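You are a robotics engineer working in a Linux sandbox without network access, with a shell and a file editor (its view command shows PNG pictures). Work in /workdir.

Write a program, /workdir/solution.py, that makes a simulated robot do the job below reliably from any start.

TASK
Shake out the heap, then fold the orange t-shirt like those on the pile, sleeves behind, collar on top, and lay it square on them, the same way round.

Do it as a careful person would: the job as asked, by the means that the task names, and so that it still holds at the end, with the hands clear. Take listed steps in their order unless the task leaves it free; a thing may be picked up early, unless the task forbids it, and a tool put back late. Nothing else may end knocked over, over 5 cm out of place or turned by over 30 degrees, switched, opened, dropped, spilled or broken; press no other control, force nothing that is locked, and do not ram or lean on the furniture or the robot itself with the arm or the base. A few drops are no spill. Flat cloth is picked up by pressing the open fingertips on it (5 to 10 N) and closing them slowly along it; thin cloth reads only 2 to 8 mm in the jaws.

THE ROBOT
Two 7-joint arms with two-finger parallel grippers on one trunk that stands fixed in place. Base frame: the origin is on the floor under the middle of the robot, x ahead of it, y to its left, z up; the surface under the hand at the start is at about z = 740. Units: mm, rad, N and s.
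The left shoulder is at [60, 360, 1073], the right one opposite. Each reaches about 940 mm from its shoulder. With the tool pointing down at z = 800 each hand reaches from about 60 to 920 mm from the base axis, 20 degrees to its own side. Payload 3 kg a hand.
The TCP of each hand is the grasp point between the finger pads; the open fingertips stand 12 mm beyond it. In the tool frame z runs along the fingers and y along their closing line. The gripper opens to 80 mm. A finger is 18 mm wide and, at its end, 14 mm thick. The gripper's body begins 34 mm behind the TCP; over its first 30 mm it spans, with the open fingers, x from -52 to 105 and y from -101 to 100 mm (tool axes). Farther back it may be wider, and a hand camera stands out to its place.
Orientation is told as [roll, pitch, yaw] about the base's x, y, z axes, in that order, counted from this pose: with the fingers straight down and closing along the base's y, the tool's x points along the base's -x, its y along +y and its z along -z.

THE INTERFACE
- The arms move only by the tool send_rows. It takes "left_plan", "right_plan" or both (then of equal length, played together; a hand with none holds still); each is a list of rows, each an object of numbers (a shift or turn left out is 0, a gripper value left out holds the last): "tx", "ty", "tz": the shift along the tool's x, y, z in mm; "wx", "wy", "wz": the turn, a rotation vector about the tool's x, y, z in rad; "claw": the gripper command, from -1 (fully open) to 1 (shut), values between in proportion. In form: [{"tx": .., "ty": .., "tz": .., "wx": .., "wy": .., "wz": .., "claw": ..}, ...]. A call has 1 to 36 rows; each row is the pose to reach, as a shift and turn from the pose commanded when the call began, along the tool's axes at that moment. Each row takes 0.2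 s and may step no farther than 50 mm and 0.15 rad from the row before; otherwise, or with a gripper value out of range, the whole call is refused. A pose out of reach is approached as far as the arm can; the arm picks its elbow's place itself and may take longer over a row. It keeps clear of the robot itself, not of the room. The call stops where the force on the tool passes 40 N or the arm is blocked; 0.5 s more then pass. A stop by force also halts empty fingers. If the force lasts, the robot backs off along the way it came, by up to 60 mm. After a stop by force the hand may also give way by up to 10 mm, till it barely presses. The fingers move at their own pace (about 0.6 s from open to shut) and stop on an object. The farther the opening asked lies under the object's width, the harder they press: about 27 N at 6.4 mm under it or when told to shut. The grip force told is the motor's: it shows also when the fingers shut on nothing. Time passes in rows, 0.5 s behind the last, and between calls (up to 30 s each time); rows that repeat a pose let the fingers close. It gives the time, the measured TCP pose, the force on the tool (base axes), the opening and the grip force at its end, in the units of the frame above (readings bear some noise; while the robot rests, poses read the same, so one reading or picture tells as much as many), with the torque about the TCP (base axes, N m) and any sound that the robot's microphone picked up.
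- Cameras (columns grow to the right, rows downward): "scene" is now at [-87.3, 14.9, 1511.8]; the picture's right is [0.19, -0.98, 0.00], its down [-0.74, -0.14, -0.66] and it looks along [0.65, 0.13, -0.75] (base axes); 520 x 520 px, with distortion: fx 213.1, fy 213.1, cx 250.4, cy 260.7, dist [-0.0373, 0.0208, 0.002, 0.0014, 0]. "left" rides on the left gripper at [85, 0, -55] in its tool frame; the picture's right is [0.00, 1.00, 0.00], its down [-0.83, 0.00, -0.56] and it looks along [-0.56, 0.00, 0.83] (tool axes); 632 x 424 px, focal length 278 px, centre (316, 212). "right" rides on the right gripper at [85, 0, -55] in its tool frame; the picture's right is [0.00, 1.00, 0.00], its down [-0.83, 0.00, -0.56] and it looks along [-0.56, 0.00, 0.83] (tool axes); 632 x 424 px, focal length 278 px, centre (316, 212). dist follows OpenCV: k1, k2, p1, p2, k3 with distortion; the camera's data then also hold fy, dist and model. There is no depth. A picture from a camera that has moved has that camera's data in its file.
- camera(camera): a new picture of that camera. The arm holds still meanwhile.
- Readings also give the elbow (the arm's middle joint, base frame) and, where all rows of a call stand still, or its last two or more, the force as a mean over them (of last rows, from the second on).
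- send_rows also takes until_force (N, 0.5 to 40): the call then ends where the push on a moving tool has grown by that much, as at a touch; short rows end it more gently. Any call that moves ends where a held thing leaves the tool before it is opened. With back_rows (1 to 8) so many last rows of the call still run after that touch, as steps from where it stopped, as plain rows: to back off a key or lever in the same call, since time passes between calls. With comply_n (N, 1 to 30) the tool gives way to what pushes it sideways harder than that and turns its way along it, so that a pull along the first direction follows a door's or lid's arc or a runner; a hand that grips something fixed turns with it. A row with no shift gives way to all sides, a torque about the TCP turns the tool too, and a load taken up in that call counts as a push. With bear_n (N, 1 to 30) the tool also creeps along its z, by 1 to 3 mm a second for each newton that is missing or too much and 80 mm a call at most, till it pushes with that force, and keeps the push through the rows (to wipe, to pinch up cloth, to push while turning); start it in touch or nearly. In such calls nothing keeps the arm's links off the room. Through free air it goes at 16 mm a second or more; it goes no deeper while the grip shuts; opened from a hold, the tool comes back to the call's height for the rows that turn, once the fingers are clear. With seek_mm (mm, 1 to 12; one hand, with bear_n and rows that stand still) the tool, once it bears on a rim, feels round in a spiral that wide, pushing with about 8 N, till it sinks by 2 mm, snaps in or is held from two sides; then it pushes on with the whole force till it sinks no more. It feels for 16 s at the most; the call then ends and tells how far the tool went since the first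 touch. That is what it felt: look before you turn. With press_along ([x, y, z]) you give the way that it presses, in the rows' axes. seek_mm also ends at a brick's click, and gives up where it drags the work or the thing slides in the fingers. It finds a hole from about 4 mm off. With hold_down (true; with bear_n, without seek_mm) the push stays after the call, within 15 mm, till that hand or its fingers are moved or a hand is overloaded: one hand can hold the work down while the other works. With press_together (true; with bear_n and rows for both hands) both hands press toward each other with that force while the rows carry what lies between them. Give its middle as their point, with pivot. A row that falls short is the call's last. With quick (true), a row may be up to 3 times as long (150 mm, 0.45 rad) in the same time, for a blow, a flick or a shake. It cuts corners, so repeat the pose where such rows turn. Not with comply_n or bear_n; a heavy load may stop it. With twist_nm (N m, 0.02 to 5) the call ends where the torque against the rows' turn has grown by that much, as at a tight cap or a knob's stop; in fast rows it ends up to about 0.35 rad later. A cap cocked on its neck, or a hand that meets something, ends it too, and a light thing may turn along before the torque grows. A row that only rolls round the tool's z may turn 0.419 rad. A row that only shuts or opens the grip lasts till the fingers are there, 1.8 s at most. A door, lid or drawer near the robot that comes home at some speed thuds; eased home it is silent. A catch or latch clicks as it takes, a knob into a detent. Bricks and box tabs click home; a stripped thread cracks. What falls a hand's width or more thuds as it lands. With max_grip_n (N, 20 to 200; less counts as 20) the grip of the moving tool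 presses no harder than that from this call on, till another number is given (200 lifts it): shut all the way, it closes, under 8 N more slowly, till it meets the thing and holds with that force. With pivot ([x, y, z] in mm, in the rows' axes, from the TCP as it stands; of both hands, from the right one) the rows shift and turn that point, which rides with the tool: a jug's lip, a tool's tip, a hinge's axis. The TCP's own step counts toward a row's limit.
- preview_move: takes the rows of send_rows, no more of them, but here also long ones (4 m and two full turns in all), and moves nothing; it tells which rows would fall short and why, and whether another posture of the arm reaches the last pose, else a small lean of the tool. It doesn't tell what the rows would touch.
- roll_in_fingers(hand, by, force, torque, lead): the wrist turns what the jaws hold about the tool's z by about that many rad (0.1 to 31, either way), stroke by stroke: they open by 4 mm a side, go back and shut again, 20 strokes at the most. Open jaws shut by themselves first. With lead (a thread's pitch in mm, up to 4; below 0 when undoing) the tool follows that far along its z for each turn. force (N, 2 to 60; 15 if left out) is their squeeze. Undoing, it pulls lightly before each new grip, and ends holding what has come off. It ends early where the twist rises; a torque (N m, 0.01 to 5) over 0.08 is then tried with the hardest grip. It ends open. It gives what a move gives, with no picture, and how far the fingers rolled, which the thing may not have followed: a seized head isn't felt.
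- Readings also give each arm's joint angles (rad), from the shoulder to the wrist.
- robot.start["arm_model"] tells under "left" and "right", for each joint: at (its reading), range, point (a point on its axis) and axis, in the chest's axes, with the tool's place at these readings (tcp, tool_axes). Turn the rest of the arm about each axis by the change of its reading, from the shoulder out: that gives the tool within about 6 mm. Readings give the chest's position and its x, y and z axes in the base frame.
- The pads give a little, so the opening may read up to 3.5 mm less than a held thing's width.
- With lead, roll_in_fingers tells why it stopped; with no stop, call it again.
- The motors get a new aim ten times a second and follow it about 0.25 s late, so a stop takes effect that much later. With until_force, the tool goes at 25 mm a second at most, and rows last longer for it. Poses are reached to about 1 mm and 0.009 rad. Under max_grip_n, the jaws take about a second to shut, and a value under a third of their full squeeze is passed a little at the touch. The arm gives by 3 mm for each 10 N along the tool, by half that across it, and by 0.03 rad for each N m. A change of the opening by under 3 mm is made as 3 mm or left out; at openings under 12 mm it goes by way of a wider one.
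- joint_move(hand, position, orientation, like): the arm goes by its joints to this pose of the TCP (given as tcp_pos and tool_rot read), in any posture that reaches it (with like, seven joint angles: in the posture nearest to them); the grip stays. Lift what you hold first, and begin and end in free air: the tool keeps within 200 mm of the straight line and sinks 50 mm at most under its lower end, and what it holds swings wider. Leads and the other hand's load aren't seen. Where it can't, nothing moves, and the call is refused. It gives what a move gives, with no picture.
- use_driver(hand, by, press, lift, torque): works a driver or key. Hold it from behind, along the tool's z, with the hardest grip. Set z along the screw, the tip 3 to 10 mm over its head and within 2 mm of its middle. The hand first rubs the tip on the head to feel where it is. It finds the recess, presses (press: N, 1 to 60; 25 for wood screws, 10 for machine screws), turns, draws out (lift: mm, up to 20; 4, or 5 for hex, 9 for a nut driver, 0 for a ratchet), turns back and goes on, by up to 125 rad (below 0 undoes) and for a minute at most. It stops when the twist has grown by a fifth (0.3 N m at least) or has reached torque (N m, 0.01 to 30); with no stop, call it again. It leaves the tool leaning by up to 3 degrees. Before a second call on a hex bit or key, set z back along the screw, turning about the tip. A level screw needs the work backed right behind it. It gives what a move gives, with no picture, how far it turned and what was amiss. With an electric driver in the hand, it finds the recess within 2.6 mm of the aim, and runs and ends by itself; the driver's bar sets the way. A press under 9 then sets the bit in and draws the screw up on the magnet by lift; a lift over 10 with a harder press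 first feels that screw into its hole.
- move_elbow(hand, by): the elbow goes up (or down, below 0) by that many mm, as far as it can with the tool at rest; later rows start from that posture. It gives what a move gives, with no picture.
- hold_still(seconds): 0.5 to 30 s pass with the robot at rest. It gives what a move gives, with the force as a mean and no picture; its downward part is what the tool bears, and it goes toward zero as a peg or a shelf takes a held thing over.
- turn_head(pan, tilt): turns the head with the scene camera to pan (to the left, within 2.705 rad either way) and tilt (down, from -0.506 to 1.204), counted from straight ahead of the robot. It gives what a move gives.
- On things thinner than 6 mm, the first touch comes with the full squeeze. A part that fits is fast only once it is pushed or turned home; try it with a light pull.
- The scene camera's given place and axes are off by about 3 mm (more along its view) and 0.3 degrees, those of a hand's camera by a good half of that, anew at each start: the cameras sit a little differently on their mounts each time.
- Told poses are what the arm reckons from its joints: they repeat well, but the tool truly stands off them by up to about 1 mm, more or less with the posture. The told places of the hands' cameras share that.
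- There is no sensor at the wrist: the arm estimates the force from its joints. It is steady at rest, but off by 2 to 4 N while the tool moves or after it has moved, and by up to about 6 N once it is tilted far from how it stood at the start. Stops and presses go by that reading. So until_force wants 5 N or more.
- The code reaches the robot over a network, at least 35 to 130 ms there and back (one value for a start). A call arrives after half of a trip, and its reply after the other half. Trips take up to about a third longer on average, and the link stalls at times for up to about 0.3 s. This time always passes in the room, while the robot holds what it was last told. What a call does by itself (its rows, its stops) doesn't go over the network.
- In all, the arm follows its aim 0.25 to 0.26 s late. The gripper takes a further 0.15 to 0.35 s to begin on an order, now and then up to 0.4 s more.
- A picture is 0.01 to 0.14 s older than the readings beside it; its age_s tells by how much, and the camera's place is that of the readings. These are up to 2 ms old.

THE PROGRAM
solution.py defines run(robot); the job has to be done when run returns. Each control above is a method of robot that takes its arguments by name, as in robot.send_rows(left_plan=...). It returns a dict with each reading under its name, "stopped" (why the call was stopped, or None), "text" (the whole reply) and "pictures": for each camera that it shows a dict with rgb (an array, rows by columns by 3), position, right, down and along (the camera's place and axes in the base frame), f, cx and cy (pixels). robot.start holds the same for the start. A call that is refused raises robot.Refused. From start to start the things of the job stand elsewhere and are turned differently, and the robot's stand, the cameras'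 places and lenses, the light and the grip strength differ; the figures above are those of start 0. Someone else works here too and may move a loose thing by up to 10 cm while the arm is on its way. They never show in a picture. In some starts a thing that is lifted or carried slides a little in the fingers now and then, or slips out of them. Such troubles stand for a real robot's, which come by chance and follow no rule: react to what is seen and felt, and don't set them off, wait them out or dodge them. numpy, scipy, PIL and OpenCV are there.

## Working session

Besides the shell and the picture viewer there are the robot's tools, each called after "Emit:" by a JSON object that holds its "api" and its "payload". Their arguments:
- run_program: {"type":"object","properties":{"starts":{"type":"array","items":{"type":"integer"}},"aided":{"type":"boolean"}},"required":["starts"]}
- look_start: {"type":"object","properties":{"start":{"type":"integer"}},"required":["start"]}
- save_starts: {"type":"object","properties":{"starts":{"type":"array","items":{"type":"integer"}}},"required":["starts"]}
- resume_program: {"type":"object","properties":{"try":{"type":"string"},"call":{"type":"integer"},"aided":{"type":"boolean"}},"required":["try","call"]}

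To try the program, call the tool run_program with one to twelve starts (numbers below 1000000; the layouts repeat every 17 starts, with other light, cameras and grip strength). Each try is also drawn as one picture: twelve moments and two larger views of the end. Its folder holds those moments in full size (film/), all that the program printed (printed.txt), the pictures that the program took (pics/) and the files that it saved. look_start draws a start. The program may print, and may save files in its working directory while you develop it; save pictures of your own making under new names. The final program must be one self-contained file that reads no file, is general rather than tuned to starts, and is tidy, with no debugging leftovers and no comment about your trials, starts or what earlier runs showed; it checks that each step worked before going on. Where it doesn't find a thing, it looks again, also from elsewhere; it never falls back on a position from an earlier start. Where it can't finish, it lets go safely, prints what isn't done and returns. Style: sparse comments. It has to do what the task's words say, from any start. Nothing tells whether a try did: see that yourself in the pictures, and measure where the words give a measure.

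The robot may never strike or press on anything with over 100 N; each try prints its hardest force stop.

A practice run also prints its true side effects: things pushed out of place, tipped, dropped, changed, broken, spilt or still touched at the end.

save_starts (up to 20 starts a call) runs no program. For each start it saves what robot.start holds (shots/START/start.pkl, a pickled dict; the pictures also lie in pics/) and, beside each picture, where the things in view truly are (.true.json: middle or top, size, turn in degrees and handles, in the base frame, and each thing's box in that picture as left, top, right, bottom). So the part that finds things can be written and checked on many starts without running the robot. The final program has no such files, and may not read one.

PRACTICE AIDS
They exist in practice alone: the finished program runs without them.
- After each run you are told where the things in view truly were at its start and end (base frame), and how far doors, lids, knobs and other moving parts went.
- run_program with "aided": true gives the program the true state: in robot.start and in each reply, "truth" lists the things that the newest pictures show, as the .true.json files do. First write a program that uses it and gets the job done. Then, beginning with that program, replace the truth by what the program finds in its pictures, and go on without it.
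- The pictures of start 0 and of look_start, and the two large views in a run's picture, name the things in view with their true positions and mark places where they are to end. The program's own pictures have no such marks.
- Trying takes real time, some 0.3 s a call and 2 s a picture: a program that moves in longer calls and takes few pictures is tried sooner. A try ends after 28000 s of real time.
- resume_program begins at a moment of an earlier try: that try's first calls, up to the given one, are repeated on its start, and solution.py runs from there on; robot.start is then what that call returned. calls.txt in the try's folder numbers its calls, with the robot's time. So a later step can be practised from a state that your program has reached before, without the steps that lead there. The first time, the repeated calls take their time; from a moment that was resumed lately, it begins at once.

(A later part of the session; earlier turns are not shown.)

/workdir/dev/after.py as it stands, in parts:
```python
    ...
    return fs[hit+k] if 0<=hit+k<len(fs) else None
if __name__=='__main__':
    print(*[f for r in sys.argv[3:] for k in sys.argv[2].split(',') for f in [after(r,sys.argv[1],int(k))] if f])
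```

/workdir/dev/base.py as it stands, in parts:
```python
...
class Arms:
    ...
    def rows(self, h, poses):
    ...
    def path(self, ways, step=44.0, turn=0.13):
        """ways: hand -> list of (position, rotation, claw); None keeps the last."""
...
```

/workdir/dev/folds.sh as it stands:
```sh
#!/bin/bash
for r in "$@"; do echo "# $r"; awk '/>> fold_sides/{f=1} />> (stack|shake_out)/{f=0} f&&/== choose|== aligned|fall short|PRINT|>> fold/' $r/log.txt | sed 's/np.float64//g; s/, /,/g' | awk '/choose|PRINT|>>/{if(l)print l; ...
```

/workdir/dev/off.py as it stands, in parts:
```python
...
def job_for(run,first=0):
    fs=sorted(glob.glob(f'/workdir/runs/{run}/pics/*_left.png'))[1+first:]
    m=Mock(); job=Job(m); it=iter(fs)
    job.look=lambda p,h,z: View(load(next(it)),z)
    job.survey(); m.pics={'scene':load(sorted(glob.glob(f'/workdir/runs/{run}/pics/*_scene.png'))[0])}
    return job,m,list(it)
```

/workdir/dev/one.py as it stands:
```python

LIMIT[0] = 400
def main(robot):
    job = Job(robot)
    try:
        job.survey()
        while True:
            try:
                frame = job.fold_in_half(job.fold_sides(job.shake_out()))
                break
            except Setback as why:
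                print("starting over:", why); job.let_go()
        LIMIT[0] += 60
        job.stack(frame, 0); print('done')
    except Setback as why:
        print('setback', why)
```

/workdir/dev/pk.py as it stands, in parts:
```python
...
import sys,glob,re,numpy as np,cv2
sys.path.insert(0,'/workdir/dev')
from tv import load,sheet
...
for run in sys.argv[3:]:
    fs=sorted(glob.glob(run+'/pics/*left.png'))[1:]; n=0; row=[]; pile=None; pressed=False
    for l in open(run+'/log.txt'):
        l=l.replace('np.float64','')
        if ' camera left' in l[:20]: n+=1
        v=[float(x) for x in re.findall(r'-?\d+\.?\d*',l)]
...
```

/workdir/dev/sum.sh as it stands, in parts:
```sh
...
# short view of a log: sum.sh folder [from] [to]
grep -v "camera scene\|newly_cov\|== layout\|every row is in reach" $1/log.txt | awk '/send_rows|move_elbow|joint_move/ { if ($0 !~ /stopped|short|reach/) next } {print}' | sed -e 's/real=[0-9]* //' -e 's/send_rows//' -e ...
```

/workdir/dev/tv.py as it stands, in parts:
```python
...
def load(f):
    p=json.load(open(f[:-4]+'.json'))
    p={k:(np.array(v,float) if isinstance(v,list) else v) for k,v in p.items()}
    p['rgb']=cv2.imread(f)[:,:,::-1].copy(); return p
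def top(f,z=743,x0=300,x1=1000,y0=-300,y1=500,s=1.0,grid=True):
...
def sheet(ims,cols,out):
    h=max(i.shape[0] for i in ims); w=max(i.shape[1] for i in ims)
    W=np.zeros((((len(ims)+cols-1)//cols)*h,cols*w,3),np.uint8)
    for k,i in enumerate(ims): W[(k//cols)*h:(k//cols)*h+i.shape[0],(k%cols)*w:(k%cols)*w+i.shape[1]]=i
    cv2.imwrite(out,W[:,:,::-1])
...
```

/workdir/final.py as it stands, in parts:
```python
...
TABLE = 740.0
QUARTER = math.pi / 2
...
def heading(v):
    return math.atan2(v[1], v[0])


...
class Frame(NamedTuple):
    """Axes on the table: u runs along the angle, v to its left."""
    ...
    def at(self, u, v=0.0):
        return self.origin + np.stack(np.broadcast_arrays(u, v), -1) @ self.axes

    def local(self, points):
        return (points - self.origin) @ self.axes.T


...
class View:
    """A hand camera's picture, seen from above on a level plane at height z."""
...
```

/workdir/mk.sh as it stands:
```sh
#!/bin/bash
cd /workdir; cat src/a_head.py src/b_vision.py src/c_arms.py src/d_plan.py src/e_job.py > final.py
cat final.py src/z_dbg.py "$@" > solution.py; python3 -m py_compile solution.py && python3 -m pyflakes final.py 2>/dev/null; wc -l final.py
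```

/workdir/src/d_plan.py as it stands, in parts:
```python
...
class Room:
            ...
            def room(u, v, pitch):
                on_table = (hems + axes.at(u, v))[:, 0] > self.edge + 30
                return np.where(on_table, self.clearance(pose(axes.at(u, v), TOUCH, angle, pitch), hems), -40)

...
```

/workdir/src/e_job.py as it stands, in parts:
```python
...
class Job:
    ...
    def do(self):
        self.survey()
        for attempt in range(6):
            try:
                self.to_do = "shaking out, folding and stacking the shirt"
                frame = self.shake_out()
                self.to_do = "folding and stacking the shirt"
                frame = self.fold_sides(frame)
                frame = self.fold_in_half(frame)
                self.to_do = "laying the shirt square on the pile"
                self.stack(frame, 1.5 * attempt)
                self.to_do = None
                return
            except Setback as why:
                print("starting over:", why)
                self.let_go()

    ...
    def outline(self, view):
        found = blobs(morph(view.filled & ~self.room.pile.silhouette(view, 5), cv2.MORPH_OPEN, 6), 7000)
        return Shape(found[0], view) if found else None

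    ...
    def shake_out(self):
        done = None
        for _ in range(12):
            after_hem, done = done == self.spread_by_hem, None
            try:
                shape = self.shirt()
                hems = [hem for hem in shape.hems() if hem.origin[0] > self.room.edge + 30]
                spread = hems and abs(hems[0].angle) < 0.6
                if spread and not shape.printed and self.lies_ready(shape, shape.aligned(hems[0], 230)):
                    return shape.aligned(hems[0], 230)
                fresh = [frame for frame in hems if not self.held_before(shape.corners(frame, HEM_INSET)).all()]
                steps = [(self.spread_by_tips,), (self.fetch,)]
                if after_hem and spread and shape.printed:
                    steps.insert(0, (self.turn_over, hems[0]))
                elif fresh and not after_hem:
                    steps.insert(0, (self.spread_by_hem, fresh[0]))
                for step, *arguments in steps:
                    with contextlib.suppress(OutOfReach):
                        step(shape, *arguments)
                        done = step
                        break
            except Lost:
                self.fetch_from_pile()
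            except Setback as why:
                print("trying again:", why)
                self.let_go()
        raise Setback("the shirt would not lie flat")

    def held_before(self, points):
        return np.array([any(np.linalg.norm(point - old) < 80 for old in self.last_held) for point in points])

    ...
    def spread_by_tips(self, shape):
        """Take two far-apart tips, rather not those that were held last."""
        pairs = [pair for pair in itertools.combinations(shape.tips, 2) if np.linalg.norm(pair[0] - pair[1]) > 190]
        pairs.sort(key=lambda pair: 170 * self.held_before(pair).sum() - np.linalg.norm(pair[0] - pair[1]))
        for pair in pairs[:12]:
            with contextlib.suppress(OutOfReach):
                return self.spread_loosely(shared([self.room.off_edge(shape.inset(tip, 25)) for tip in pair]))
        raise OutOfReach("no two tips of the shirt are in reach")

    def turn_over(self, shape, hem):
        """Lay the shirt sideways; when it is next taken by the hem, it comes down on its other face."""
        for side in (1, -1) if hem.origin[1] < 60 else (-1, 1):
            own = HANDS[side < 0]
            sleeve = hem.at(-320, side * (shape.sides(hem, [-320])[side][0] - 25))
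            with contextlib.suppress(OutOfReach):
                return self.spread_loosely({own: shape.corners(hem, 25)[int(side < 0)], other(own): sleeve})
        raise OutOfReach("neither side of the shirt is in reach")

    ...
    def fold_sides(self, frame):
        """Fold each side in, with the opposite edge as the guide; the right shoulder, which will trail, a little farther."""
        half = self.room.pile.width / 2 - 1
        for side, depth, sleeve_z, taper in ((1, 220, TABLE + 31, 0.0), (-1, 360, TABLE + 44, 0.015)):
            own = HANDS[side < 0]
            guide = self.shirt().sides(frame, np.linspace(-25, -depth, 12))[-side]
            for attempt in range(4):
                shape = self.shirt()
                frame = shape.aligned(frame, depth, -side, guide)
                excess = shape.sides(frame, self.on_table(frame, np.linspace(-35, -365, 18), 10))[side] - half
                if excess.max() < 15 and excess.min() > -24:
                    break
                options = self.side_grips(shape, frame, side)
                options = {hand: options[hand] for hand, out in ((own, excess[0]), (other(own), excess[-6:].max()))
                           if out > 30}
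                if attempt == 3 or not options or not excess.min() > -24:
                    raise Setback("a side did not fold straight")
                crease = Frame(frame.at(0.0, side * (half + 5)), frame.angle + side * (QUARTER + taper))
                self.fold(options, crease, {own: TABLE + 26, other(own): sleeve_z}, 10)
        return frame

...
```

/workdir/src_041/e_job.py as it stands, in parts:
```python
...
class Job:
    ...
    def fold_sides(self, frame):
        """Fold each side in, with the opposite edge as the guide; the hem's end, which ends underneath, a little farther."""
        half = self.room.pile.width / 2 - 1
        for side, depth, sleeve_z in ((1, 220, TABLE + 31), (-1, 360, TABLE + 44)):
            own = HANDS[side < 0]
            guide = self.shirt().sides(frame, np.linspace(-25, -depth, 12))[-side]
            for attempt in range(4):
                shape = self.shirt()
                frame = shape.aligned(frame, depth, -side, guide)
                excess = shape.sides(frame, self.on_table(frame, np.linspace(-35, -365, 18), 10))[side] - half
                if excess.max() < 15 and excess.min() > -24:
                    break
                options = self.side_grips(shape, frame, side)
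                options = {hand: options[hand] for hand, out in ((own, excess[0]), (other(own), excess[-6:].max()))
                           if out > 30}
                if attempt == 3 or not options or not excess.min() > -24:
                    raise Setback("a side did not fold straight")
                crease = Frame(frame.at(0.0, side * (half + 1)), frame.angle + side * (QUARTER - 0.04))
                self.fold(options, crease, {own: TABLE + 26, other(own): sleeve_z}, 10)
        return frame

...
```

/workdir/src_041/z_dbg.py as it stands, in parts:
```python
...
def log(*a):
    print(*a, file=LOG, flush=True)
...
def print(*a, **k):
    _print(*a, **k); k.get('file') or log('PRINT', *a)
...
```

```bash
cd /workdir; cat > dev/states.py <<'E'
# all looks at the loose shirt that a shake-out step was chosen from
import sys,glob,re,json,numpy as np
sys.path.insert(0,'/workdir/dev')
def states(run):
    fs=sorted(glob.glob(run+'/pics/*left.png'))[1:]; n=0; out=[]; own=None; prev=None; st=None
    for l in open(run+'/log.txt'):
        l=l.replace('np.float64','')
        if ' camera left' in l[:20]:
            n+=1; m=re.search(r'own (\[\[.*?\]\]) neck (\[.*?\]) open (\S+)',l); own=m and (json.loads(m[1]),json.loads(m[2]),float(m[3]))
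        if l.startswith('== layout') and st: st['layout']=l
        if l.startswith('== hems'): st=dict(f=fs[n-1],own=own,prev=prev,step=None,grips=None); out.append(st)
        if l.startswith('>>'):
            name=l.split()[1]
            if name not in('shake_out',): prev=name
            if st and not st['step']: st['step']=name
        if l.startswith('== choose') and st and not st['grips']: st['grips']=[json.loads(g) for g in re.findall(r"': \((\[.*?\])",l)]
    return out
if __name__=='__main__':
    from tv import top,sheet; import cv2
    ims=[]; s=0.5
    for run in sys.argv[3:]:
        for st in states(run)[1:]:
            c=np.mean(st['own'][0],0); x1,y1=c[0]+310,c[1]+320
            im=top(st['f'],745,x1-620,x1,y1-640,y1,s,False)
            q=lambda p:(int((y1-p[1])*s),int((x1-p[0])*s))
            for k,p in enumerate(st['own'][0]+[st['own'][1]]): cv2.putText(im,'HHSSN'[k],(q(p)[0]-4,q(p)[1]+4),0,0.45,(0,255,0),1)
            for g in st['grips'] or []: cv2.circle(im,q(g),6,(255,255,0),1)
            cv2.putText(im,f"{st['prev']} > {st['step']}".replace('spread_by_',''),(4,im.shape[0]-5),0,0.45,(255,255,255))
            ims.append(im)
    sheet(ims,int(sys.argv[2]),sys.argv[1])
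E
python3 dev/states.py v/st.png 5 runs/042_start172 runs/042_start184
```

```text
(no output)
```

View /workdir/v/st.png

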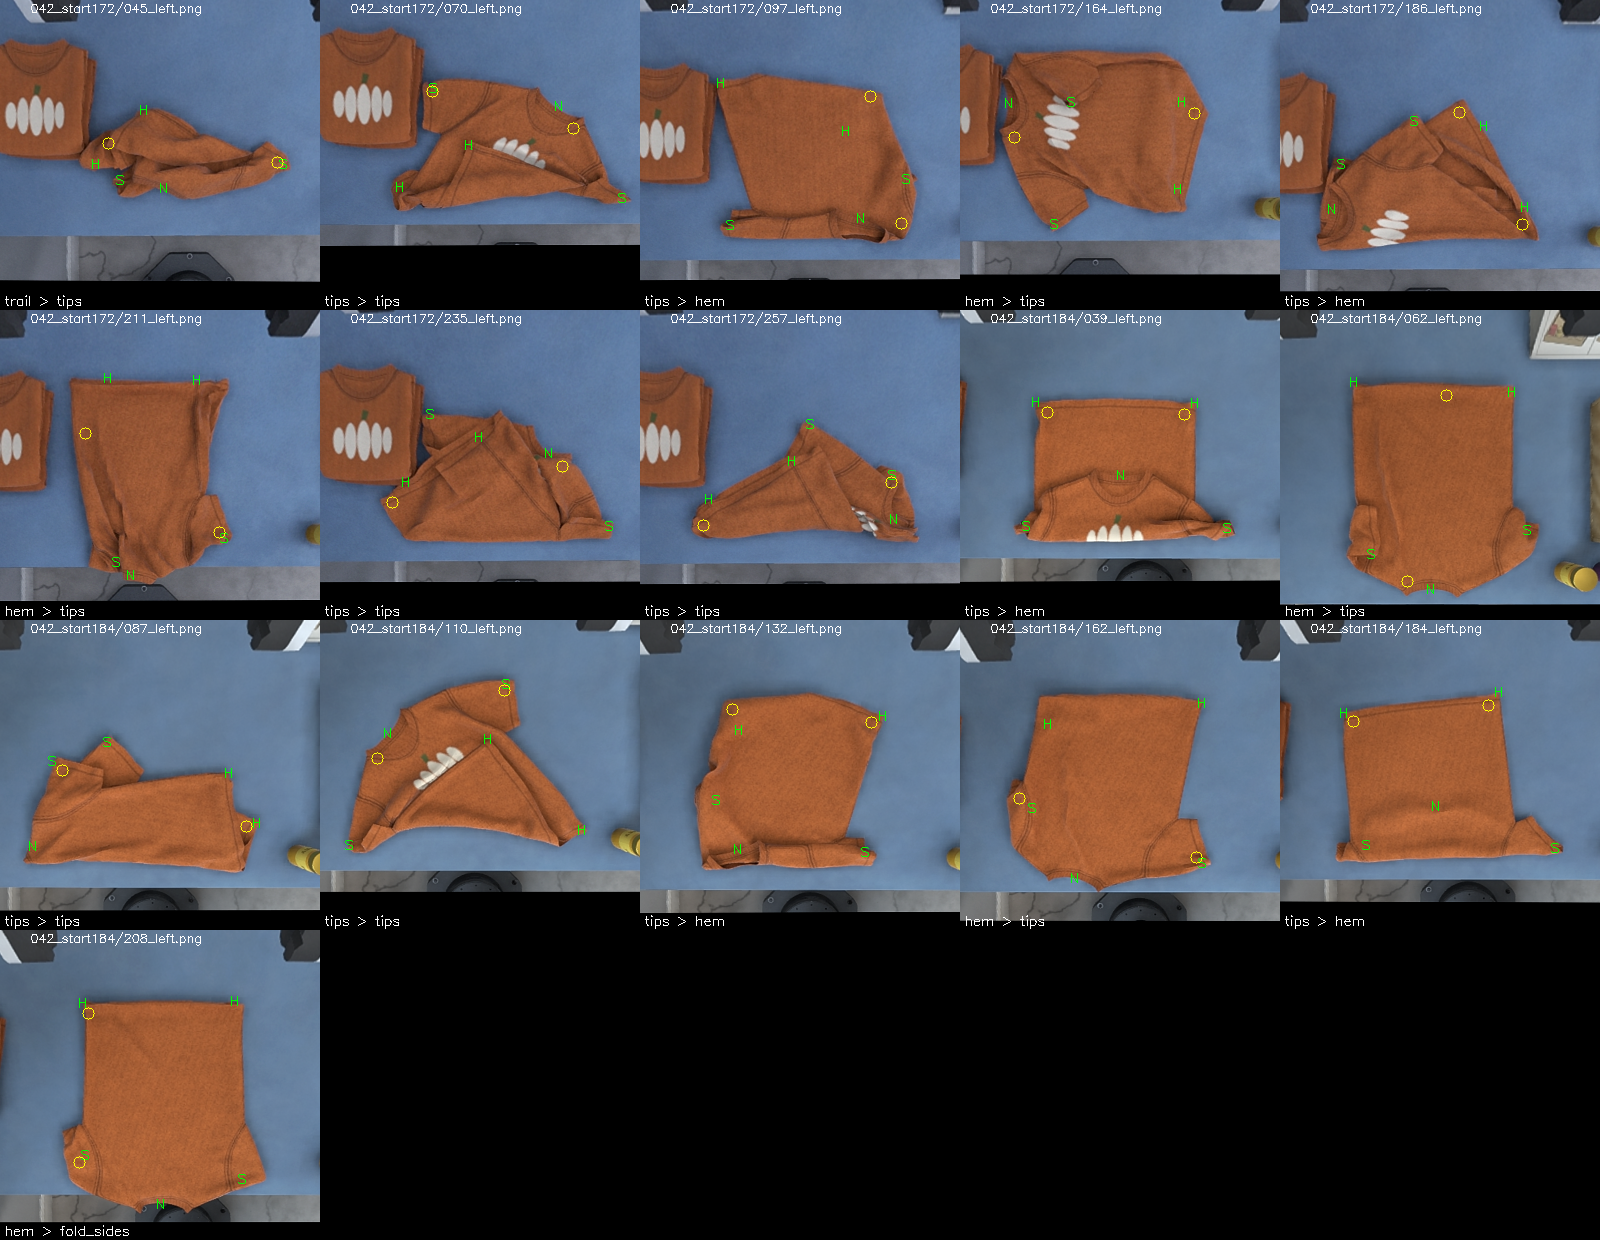

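```bash
cd /workdir; cat > dev/strip.py <<'E'
import sys,re,json,numpy as np
for run in sys.argv[1:]:
    L=[l.replace('np.float64','') for l in open(run+'/log.txt')]
    own=None
    for k,l in enumerate(L):
        m=re.search(r'camera left own (\[\[.*?\]\]) neck (\[.*?\])',l)
        if m: own=json.loads(m[1])+[json.loads(m[2])]
        if l.startswith('>> fold_in_half'):
            a=next((x for x in L[k:] if x.startswith('== aligned')),None)
            if not a: continue
            for x in L[k:L.index(a,k)]:
                m=re.search(r'camera left own (\[\[.*?\]\]) neck (\[.*?\])',x)
                if m: own=json.loads(m[1])+[json.loads(m[2])]
            v=[float(x) for x in re.findall(r'-?\d+\.?\d*',a)]
            o=np.array(v[:2]); ang=v[2]; le=np.array(v[6:26]); ri=np.array(v[27:47]); w=le+ri
            R=np.array([[np.cos(ang),np.sin(ang)],[-np.sin(ang),np.cos(ang)]])
            loc=(np.array(own)[:,:2]-o)@R.T if own else np.zeros((5,2))
            print(run[5:], 'w hem %d mid %d sleeve %d shoulder %d'%(w[:3].mean(),w[7:10].mean(),w[12:15].mean(),w[15:17].mean()),'len',v[3],'v of H H S S N',loc[:,1].round().astype(int).tolist())
E
python3 dev/strip.py runs/041_* runs/042_*; echo; N=40 dev/folds.sh runs/042_start{171,177,180,182,183,186} | grep -v "choose\|^>>" | cut -c1-240 | sed -e "s/== aligned ((\[[0-9,-]*\],([0-9.-]*)),//"
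```

```text
041_start170 w hem 182 mid 190 sleeve 189 shoulder 193 len -416.0 v of H H S S N [40, -56, -63, 69, -10]
041_start172 w hem 171 mid 191 sleeve 192 shoulder 194 len -407.0 v of H H S S N [63, -37, -80, 74, -3]
041_start173 w hem 176 mid 183 sleeve 183 shoulder 191 len -424.0 v of H H S S N [37, -31, -56, 68, -9]
041_start175 w hem 179 mid 192 sleeve 193 shoulder 199 len -370.0 v of H H S S N [39, -38, -65, 53, -4]
041_start179 w hem 172 mid 184 sleeve 184 shoulder 202 len -361.0 v of H H S S N [43, -24, -79, 78, -2]
041_start181 w hem 179 mid 189 sleeve 188 shoulder 191 len -422.0 v of H H S S N [39, -25, -75, 51, -4]
042_start171 w hem 184 mid 172 sleeve 160 shoulder 160 len -425.0 v of H H S S N [40, -32, -27, 26, -11]
042_start174 w hem 173 mid 178 sleeve 171 shoulder 177 len -377.0 v of H H S S N [39, -26, -74, 45, -14]
042_start176 w hem 184 mid 183 sleeve 161 shoulder 175 len -366.0 v of H H S S N [49, -47, -65, 31, -1]
042_start177 w hem 183 mid 176 sleeve 167 shoulder 168 len -426.0 v of H H S S N [31, -47, -31, 49, -8]
042_start178 w hem 181 mid 186 sleeve 180 shoulder 182 len -372.0 v of H H S S N [47, -59, -57, 41, -18]
042_start180 w hem 181 mid 181 sleeve 172 shoulder 169 len -427.0 v of H H S S N [38, -55, -49, 52, 0]
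042_start182 w hem 169 mid 168 sleeve 164 shoulder 164 len -416.0 v of H H S S N [34, -35, -34, 60, 0]
042_start183 w hem 174 mid 170 sleeve 164 shoulder 162 len -425.0 v of H H S S N [35, -32, -32, 34, -11]
042_start185 w hem 178 mid 177 sleeve 164 shoulder 163 len -362.0 v of H H S S N [40, -46, -32, 43, -2]
042_start186 w hem 173 mid 171 sleeve 162 shoulder 165 len -416.0 v of H H S S N [41, -40, -55, 45, -11]

# runs/042_start171
'ends',[-432,0],{1: [161,159,158,159,159,160,160,161,161,162,162,165,204,202,207,199,190,182,159,117],-1: [161,161,158,158,159,159,160,161,161,162,162,163,183,186,193,191,188,180,165,121]})
'ends',[-436,0],{1: [99,97,98,98,97,97,96,94,95,93,92,90,89,87,88,88,87,87,86,84],-1: [161,161,158,158,159,159,160,162,162,163,163,164,181,187,193,192,190,183,167,128]})
'ends',[-437,0],{1: [97,98,96,99,97,96,96,94,95,93,92,90,90,89,87,88,86,87,85,84],-1: [93,94,94,93,93,93,90,88,85,83,80,80,80,79,79,78,78,77,77,77]})
'ends',[-425,0],{1: [94,92,92,92,92,90,88,88,87,85,85,83,81,79,79,79,78,76,76,72],-1: [92,92,92,92,92,92,90,88,85,83,83,81,81,81,81,81,83,82,80,78]})

# runs/042_start177
'ends',[-424,0],{1: [162,162,162,162,164,164,164,164,164,163,165,207,209,215,211,195,187,175,145,95],-1: [164,162,162,162,162,162,162,162,165,165,165,177,197,203,209,207,197,179,149,105]})
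'ends',[-429,0],{1: [90,90,92,94,94,93,93,93,91,91,89,88,86,86,86,88,87,87,85,85],-1: [164,162,162,162,162,163,163,163,163,165,165,170,196,202,208,210,201,185,159,117]})
'ends',[-438,0],{1: [90,92,92,94,93,93,93,93,92,92,90,90,87,85,87,87,86,86,86,84],-1: [100,98,96,97,95,93,93,92,90,90,88,88,87,87,85,87,86,86,86,84]})
'ends',[-426,0],{1: [90,90,92,93,93,92,92,89,89,88,86,85,83,83,82,84,83,81,80,78],-1: [94,92,93,91,92,90,88,89,87,86,86,85,85,84,84,85,85,85,84,82]})

# runs/042_start180
'ends',[-423,0],{1: [165,161,159,160,160,159,159,159,160,162,162,209,215,225,236,230,202,175,129,82],-1: [161,161,161,160,160,162,161,161,161,160,162,195,201,229,238,214,198,175,137,92]})
'ends',[-424,0],{1: [91,91,94,94,94,93,93,92,92,91,89,88,86,86,87,87,88,86,85,81],-1: [162,161,161,160,160,161,161,160,160,159,161,176,202,226,239,219,200,180,139,97]})
'ends',[-439,0],{1: [90,92,94,94,94,94,95,93,93,91,91,89,87,86,86,86,86,84,83,83],-1: [95,94,96,96,94,96,94,93,93,93,95,93,93,90,92,90,90,90,90,85]})
'ends',[-427,0],{1: [88,90,91,93,93,93,92,92,90,91,89,87,85,86,86,86,85,85,83,81],-1: [92,92,92,91,91,91,90,90,90,90,89,89,87,86,86,84,84,83,83,77]})

# runs/042_start182
'ends',[-422,0],{1: [164,161,161,161,161,160,162,162,163,163,163,182,202,204,206,191,185,169,128,86],-1: [164,161,161,159,162,162,162,162,163,163,163,180,192,216,212,207,195,173,146,98]})
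'ends',[-419,0],{1: [84,86,88,88,90,90,87,87,87,87,85,85,85,83,85,85,85,85,87,83],-1: [164,162,160,160,160,162,163,163,163,163,163,177,193,215,213,205,195,173,143,95]})
'ends',[-428,0],{1: [85,85,87,87,89,89,88,88,88,86,86,86,84,84,85,85,85,85,87,87],-1: [89,87,87,89,89,89,88,88,88,86,86,84,84,85,85,85,83,83,83,79]})
'ends',[-416,0],{1: [84,84,86,86,85,85,85,85,85,84,82,82,82,81,81,83,83,83,84,74],-1: [86,84,84,84,87,85,85,85,83,84,82,82,82,83,83,81,81,81,80,78]})

# runs/042_start183
'ends',[-425,0],{1: [161,161,161,163,162,162,162,162,162,163,163,191,207,212,208,194,182,174,145,97],-1: [163,161,161,161,162,162,162,162,162,163,163,165,191,218,216,202,188,178,155,105]})
'ends',[-425,0],{1: [91,93,93,93,94,94,92,92,92,92,92,90,87,87,87,87,87,87,85,83],-1: [163,161,161,161,162,162,162,162,162,162,162,164,193,213,217,207,191,181,159,109]})
'ends',[-436,0],{1: [91,91,93,93,93,92,92,92,92,92,91,89,89,87,87,86,86,86,86,84],-1: [89,89,87,87,85,86,84,84,84,82,83,83,83,81,81,82,80,80,80,80]})
'ends',[-425,0],{1: [85,87,87,86,88,88,88,87,87,85,84,84,82,81,81,81,81,80,78,76],-1: [89,89,87,88,86,86,85,85,83,83,84,84,82,83,83,81,82,82,82,80]})

# runs/042_start186
'ends',[-416,0],{1: [161,157,157,157,160,160,160,160,160,162,162,202,200,198,198,184,179,163,125,67],-1: [159,157,159,159,159,158,160,160,160,160,162,180,196,202,198,194,185,171,129,85]})
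'ends',[-416,0],{1: [88,90,92,92,92,92,93,93,93,91,89,87,85,87,87,90,90,90,90,68],-1: [158,158,158,158,160,160,159,159,161,161,161,179,197,203,199,194,186,172,130,86]})
'ends',[-427,0],{1: [89,89,90,92,92,92,93,93,91,91,92,88,86,86,87,89,91,91,92,90],-1: [91,89,88,88,88,88,87,87,85,85,84,84,82,82,81,81,81,79,76,74]})
'ends',[-416,0],{1: [85,85,87,87,87,87,87,87,87,85,85,83,79,79,81,83,83,83,83,65],-1: [89,87,87,87,87,87,85,85,85,85,85,83,83,83,81,83,81,81,77,75]})
```

```bash
cd /workdir; python3 - <<'E'
def sub(f,a,b):
    s=open(f).read(); assert s.count(a)==1,(f,a,s.count(a)); open(f,'w').write(s.replace(a,b))
J='src/e_job.py'
sub(J,'''        """Take two far-apart tips, rather not those that were held last."""
        pairs = [pair for pair in itertools.combinations(shape.tips, 2) if np.linalg.norm(pair[0] - pair[1]) > 190]
        pairs.sort(key=lambda pair: 170 * self.held_before(pair).sum() - np.linalg.norm(pair[0] - pair[1]))
        for pair in pairs[:12]:
''','''        pairs = [np.array(pair) for pair in itertools.combinations(shape.tips, 2) if math.dist(*pair) > 190]
        for pair in sorted(pairs, key=self.promise, reverse=True)[:12]:
''')
sub(J,'''    def turn_over(self, shape, hem):''','''    def promise(self, tips):
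        """True corners of the shirt lie far apart, and they hung low when it was last held up."""
        hung = 0.0
        if len(self.last_held) == 2:
            first, second = self.last_held
            hung = np.abs(Frame(first, heading(second - first)).local(tips)[:, 1]).sum()
        misses = sum(math.dist(tip, old[:2]) < 80 for tip in tips for old in self.failed)
        return math.dist(*tips) + 0.45 * hung - 170 * self.held_before(tips).all() - 60 * misses

    def turn_over(self, shape, hem):''')
sub(J,'''        """Fold each side in, with the opposite edge as the guide; the right shoulder, which will trail, a little farther."""
        half = self.room.pile.width / 2 - 1
        for side, depth, sleeve_z, taper in ((1, 220, TABLE + 31, 0.0), (-1, 360, TABLE + 44, 0.015)):
''','''        """Fold each side in, with the opposite edge as the guide; the hem's end, which ends underneath, a little farther."""
        half = self.room.pile.width / 2 - 1
        for side, depth, sleeve_z in ((1, 220, TABLE + 31), (-1, 360, TABLE + 44)):
''')
sub(J,"crease = Frame(frame.at(0.0, side * (half + 5)), frame.angle + side * (QUARTER + taper))",
      "crease = Frame(frame.at(0.0, side * (half + 3)), frame.angle + side * (QUARTER - 0.02))")
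sub(J,"if excess.max() < 15 and excess.min() > -24:","if excess.max() < 17 and excess.min() > -24:")
E
./mk.sh dev/one.py
cat > dev/o5.py <<'E'
from off import *
import re, states as S
from tv import top, sheet
def releases(run):
    out=[]; last=[]
    prev=None
    for l in open(run+'/log.txt'):
        m=re.findall(r'[lr]:\[(-?\d+), (-?\d+), (\d+)\] \S+ \S+ w([\d.]+)',l)
        if len(m)==2:
            m=np.array(m,float)
            if prev is not None and (prev[:,3]<14).all() and (m[:,3]>25).all(): last=list(m[:,:2])
            prev=m
        if l.startswith('>> trail'): last=[]; prev=None
        if l.startswith('== hems'): out.append(last)
    return out
ims=[]; s=0.4
for run in sys.argv[3:]:
    job,m,_=job_for(run.split('/')[-1])
    for st,held in list(zip(S.states(run),releases(run)))[1:]:
        if st['step']!='spread_by_tips' or not st['own']: continue
        shape=job.outline(View(load(st['f']),TABLE+4)); job.last_held=held
        pairs=[np.array(p) for p in itertools.combinations(shape.tips,2) if math.dist(*p)>190]
        if not pairs: continue
        best=max(pairs,key=job.promise)
        c=shape.centre; x1,y1=c[0]+300,c[1]+320
        im=top(st['f'],745,x1-600,x1,y1-640,y1,s,False)
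        q=lambda p:(int((y1-p[1])*s),int((x1-p[0])*s))
        for k,p in enumerate(st['own'][0]+[st['own'][1]]): cv2.putText(im,'HHSSN'[k],(q(p)[0]-4,q(p)[1]+4),0,0.4,(0,255,0),1)
        for g in st['grips'] or []: cv2.circle(im,q(g),4,(255,255,0),1)
        for g in held: cv2.drawMarker(im,q(g),(0,0,0),cv2.MARKER_CROSS,8)
        cv2.line(im,q(best[0]),q(best[1]),(255,255,255),1)
        cv2.putText(im,f"{st['prev']}".replace('spread_by_',''),(4,im.shape[0]-5),0,0.45,(255,255,255))
        ims.append(im)
print(len(ims)); sheet(ims[:42],int(sys.argv[2]),sys.argv[1])
E
cd dev; python3 o5.py ../v/st.png 7 ../runs/042_start{172,184} ../runs/041_start{174,176,178,179,183,185,186} ../runs/033_start*
```

```text
1248 final.py
73
```

View /workdir/v/st.png

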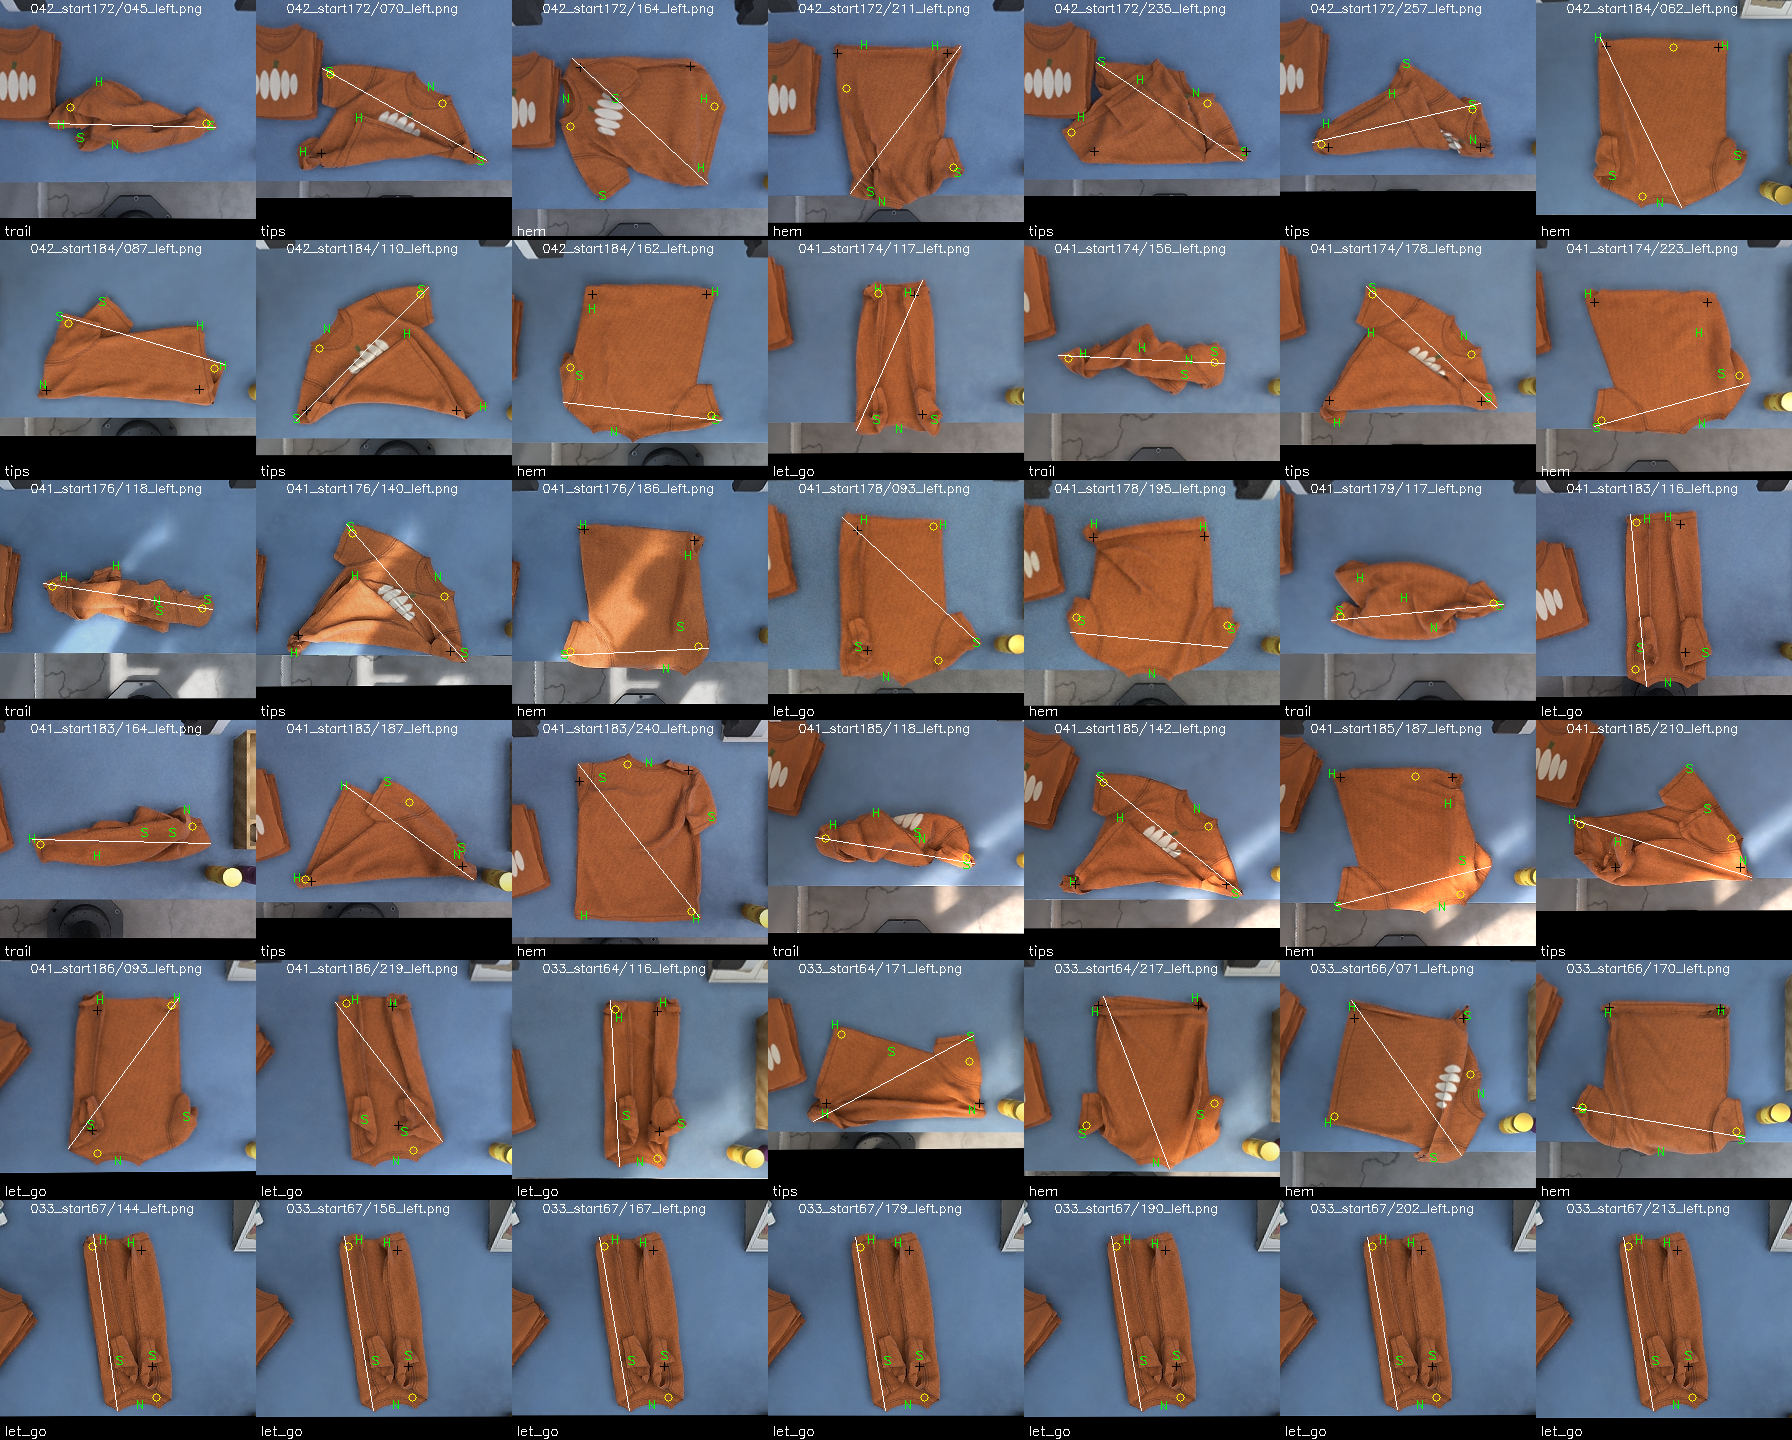

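```bash
cd /workdir; ls runs/041_start172 runs/042_start180; for r in 041_start172 042_start180; do sed -n '/>> draw/,/on_pile/p' runs/$r/log.txt | cut -c1-120 | head -22; done; diff <(sed -n '/def draw/,/def on_pile/p' runs/041_start172/solution.py) <(sed -n '/def draw/,/def on_pile/p' src/e_job.py)
```

```text
runs/041_start172:
calls.txt
film
film.png
log.txt
pics
printed.txt
solution.py

runs/042_start180:
calls.txt
film
film.png
log.txt
pics
printed.txt
solution.py
>> draw
   preview {'l': [-0.09, 0.0]} every row is in reach
== choose {'left': ([714, 43], [-0.09, 0.0], 38)}
127 send_rows  t=237.7 real=1452 l:[714, 41, 850] y-0.10 p0.00 w39.8 g0 Fz0 Ey276 q0.2 r:[440, -340, 1079] y0.00 p0.00 w
128 camera scene own [[770, 14, 742], [734, -110, 742], [725, -118, 758], [729, 15, 764]] neck [809, -59, 742] open 0.27
== newly_covered 0
129 send_rows  t=238.9 real=1456 l:[714, 44, 797] y-0.09 p-0.01 w39.8 g0 Fz0 Ey272 q0.2 r:[440, -340, 1079] y0.00 p-0.00
130 send_rows {'until_force': 15} t=240.8 real=1471 l:[714, 43, 765] y-0.09 p0.00 w39.8 g0 Fz2 Ey269 q0.2 r:[440, -340, 
131 send_rows {'bear_n': 13} t=241.9 real=1482 l:[714, 42, 763] y-0.09 p0.00 w39.8 g0 Fz10 Ey267 q0.2 r:[440, -340, 1079
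132 send_rows {'bear_n': 13, 'max_grip_n': 60} t=243.7 real=1506 l:[713, 23, 762] y-0.09 p-0.00 w7.4 g18 Fz9 Ey259 q0.2 
133 send_rows {'bear_n': 13} t=244.9 real=1525 l:[714, 22, 762] y-0.09 p-0.01 w7.4 g19 Fz11 Ey258 q0.2 r:[440, -340, 107
134 send_rows  t=245.8 real=1539 l:[711, 36, 823] y-0.09 p0.01 w6.6 g17 Fz-1 Ey271 q0.2 r:[441, -340, 1079] y0.00 p0.00 
135 send_rows  t=250.8 real=1604 l:[715, 339, 855] y0.01 p0.00 w6.2 g16 Fz1 Ey278 q-0.3 r:[440, -340, 1079] y0.00 p0.00 
136 send_rows  t=252.1 real=1622 l:[715, 339, 855] y0.01 p0.00 w45.2 g0 Fz1 Ey278 q-0.3 r:[440, -340, 1079] y0.00 p0.00 
137 send_rows  t=253.9 real=1626 l:[716, 255, 954] y0.02 p-0.00 w45.2 g0 Fz1 Ey311 q-0.1 r:[440, -340, 1079] y0.00 p0.00
>> press
138 send_rows  t=257.9 real=1633 l:[668, 226, 818] y1.58 p0.00 w80.0 g0 Fz2 Ey254 q-0.3 r:[440, -340, 1080] y0.00 p-0.00
139 send_rows {'bear_n': 15} t=259.9 real=1660 l:[668, 226, 800] y1.58 p0.00 w80.0 g0 Fz11 Ey252 q-0.3 r:[440, -340, 107
140 send_rows  t=261.4 real=1682 l:[666, 285, 813] y1.59 p0.00 w80.0 g0 Fz1 Ey275 q-0.3 r:[440, -339, 1079] y0.00 p-0.00
141 send_rows {'bear_n': 15} t=263.4 real=1708 l:[667, 285, 798] y1.59 p-0.00 w79.2 g0 Fz15 Ey272 q-0.3 r:[440, -340, 10
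142 send_rows  t=265.1 real=1729 l:[664, 343, 811] y1.58 p-0.00 w80.0 g0 Fz3 Ey295 q-0.4 r:[440, -340, 1079] y0.00 p0.00
143 send_rows {'bear_n': 15} t=267.1 real=1762 l:[665, 343, 805] y1.58 p0.00 w79.6 g0 Fz14 Ey294 q-0.4 r:[440, -340, 107
>> draw
   preview {'l': [0.1, 0.0]} every row is in reach
== choose {'left': ([729, 33], [0.1, 0.0], 62)}
136 send_rows  t=245.9 real=1740 l:[728, 33, 851] y0.10 p-0.00 w40.0 g0 Fz-1 Ey284 q0.3 r:[440, -340, 1080] y0.01 p0.00 
137 camera scene own [[803, 17, 745], [807, -112, 747], [752, -91, 758], [757, 10, 760]] neck [840, -48, 742] open 0.27 
== newly_covered 0
138 send_rows  t=247.3 real=1743 l:[729, 33, 796] y0.10 p-0.00 w40.0 g0 Fz1 Ey278 q0.3 r:[440, -340, 1080] y0.01 p0.00 w
139 send_rows {'until_force': 15} t=249.1 real=1754 l:[728, 33, 766] y0.10 p-0.00 w40.0 g0 Fz1 Ey277 q0.3 r:[440, -340, 
140 send_rows {'bear_n': 13} t=250.3 real=1766 l:[728, 32, 762] y0.10 p0.00 w40.0 g0 Fz12 Ey274 q0.3 r:[440, -340, 1080]
141 send_rows {'bear_n': 13, 'max_grip_n': 60} t=252.1 real=1791 l:[732, 12, 760] y0.10 p-0.01 w8.2 g34 Fz10 Ey265 q0.3 
142 send_rows {'bear_n': 13} t=253.3 real=1811 l:[733, 11, 760] y0.10 p-0.01 w8.2 g34 Fz13 Ey265 q0.3 r:[440, -340, 1080
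143 send_rows  t=254.5 real=1829 l:[728, 25, 823] y0.10 p0.01 w7.9 g33 Fz-3 Ey276 q0.3 r:[440, -340, 1080] y0.01 p0.00 w
144 send_rows  t=259.4 real=1908 l:[700, 391, 854] y0.27 p0.00 w7.3 g30 Fz1 Ey311 q-0.2 r:[440, -340, 1080] y0.01 p0.00 
145 send_rows  t=260.6 real=1929 l:[700, 390, 853] y0.27 p0.00 w45.4 g0 Fz1 Ey311 q-0.2 r:[440, -340, 1080] y0.01 p0.00 
146 send_rows  t=262.6 real=1934 l:[718, 313, 951] y0.26 p-0.00 w45.4 g0 Fz2 Ey339 q-0.1 r:[440, -340, 1080] y0.01 p0.00
>> press
147 send_rows  t=266.4 real=1940 l:[677, 273, 817] y1.76 p0.00 w80.0 g0 Fz1 Ey286 q-0.3 r:[440, -340, 1080] y0.01 p0.00 
148 send_rows {'bear_n': 15} t=268.4 real=1964 l:[677, 272, 801] y1.76 p0.00 w80.0 g0 Fz12 Ey284 q-0.2 r:[440, -340, 108
149 send_rows  t=270.2 real=1979 l:[660, 329, 809] y1.75 p0.00 w80.0 g0 Fz-0 Ey305 q-0.3 r:[440, -340, 1080] y0.01 p0.00
150 send_rows {'bear_n': 15} t=272.2 real=2002 l:[661, 328, 801] y1.75 p0.00 w79.6 g0 Fz14 Ey304 q-0.3 r:[440, -340, 108
151 send_rows  t=274.0 real=2017 l:[645, 385, 810] y1.75 p-0.00 w80.0 g0 Fz1 Ey325 q-0.3 r:[440, -340, 1080] y0.01 p0.00
152 send_rows {'bear_n': 15} t=276.0 real=2043 l:[645, 386, 804] y1.74 p-0.00 w80.0 g0 Fz14 Ey324 q-0.3 r:[440, -340, 10
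```

```bash
cd /workdir; cat > dev/elb.py <<'E'
import sys,re,numpy as np
DY={0:0,1:50,2:-50,3:-50,4:0,5:200,6:0,7:-50,8:0,9:0,10:-50,11:0,12:0,13:-50,14:50,15:0,16:-50}
for run in sys.argv[1:]:
    wall=610+DY[int(run.split('start')[-1])%17]; step=''; rows=[]
    for l in open(run+'/log.txt'):
        if l.startswith('>>'): step=l.split()[1]
        m=re.search(r'^(\d+) (\w+) .*l:\[(-?\d+), (-?\d+), (\d+)\] y(\S+).*?Ey(-?\d+) q(\S+)',l)
        if m: rows.append((wall-int(m[7]),m[1],m[2],step,m[3],m[4],m[5],'d',int(np.hypot(int(m[3])-60,int(m[4])-360)),'yaw',m[6],'Ey',m[7],'q',m[8]))
    for r in sorted(rows)[:3]:
        if r[0]<190 or int(r[-3])>420: print(run[5:],*r)
E
python3 dev/elb.py runs/042_* runs/041_*; grep -c move_elbow runs/042_*/log.txt
```

```text
042_start171 137 119 send_rows turn_face_up 402 258 850 d 356 yaw -1.87 Ey 523 q 1.5
042_start171 161 121 send_rows turn_face_up 402 259 940 d 356 yaw -1.87 Ey 499 q 2.2
042_start171 197 124 send_rows turn_face_up 480 300 1060 d 424 yaw -0.00 Ey 463 q 2.4
042_start177 149 85 send_rows fold_sides 480 301 1058 d 424 yaw 0.00 Ey 411 q -0.4
042_start177 176 143 send_rows draw 462 317 955 d 404 yaw 0.31 Ey 384 q -0.3
042_start177 179 46 send_rows spread_by_hem 244 53 1210 d 357 yaw -1.57 Ey 381 q 0.5
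042_start180 158 85 send_rows fold_sides 480 300 1060 d 424 yaw 0.00 Ey 402 q -0.3
042_start180 186 69 send_rows fold_sides 481 300 1060 d 425 yaw 0.01 Ey 374 q -0.1
042_start180 188 53 send_rows spread_by_hem 480 299 1060 d 424 yaw 0.00 Ey 372 q -0.1
042_start183 185 83 send_rows fold_sides 480 300 1061 d 424 yaw 0.00 Ey 375 q -0.1
042_start186 168 83 send_rows fold_sides 480 300 1060 d 424 yaw 0.00 Ey 392 q -0.2
042_start186 176 46 send_rows spread_by_hem 321 119 1211 d 355 yaw -1.57 Ey 384 q 0.3
041_start172 179 101 joint_move fold_in_half 482 301 1060 d 426 yaw -0.01 Ey 381 q -0.1
041_start172 179 102 joint_move fold_in_half 482 301 1060 d 426 yaw -0.00 Ey 381 q -0.1
041_start172 181 84 send_rows fold_sides 479 300 1060 d 423 yaw -0.00 Ey 379 q -0.1
041_start173 169 81 send_rows fold_sides 479 300 1062 d 423 yaw 0.00 Ey 391 q -0.2
041_start173 173 100 joint_move fold_in_half 481 300 1060 d 425 yaw 0.01 Ey 387 q -0.2
041_start173 173 101 move_elbow turn_face_up 481 300 1060 d 425 yaw 0.01 Ey 387 q -0.2
041_start175 388 82 send_rows fold_sides 418 365 940 d 358 yaw -0.27 Ey 422 q -0.5
041_start176 109 66 send_rows fold_sides 622 185 1008 d 588 yaw -0.04 Ey 501 q 1.5
041_start176 109 67 send_rows let_go 620 183 1008 d 587 yaw -0.05 Ey 501 q 1.5
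041_start179 134 68 send_rows let_go 532 261 1039 d 482 yaw 0.00 Ey 476 q 2.0
041_start179 135 67 send_rows fold_sides 533 261 1039 d 483 yaw 0.00 Ey 475 q 2.0
041_start179 162 73 send_rows let_go 480 301 1060 d 424 yaw 0.00 Ey 448 q 2.5
041_start183 149 81 send_rows fold_sides 480 300 1060 d 424 yaw 0.00 Ey 411 q -0.4
041_start183 187 80 send_rows fold_sides 404 182 940 d 387 yaw 0.02 Ey 373 q -0.0
041_start185 132 67 send_rows fold_sides 510 272 1047 d 458 yaw -0.01 Ey 478 q 2.1
041_start185 132 68 send_rows let_go 510 272 1047 d 458 yaw -0.01 Ey 478 q 2.1
041_start185 159 74 send_rows let_go 480 299 1059 d 424 yaw -0.01 Ey 451 q 2.5
041_start186 154 175 send_rows fold_sides 479 300 1060 d 423 yaw 0.00 Ey 406 q -0.3
041_start186 166 142 send_rows fold_sides 480 300 1060 d 424 yaw -0.00 Ey 394 q -0.2
041_start186 179 159 send_rows fold_sides 484 300 1060 d 428 yaw -0.00 Ey 381 q -0.1
runs/042_start171/log.txt:3
runs/042_start172/log.txt:5
runs/042_start174/log.txt:4
runs/042_start176/log.txt:5
runs/042_start177/log.txt:4
runs/042_start178/log.txt:6
runs/042_start180/log.txt:5
runs/042_start182/log.txt:4
runs/042_start183/log.txt:4
runs/042_start184/log.txt:4
runs/042_start185/log.txt:3
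runs/042_start186/log.txt:3
```

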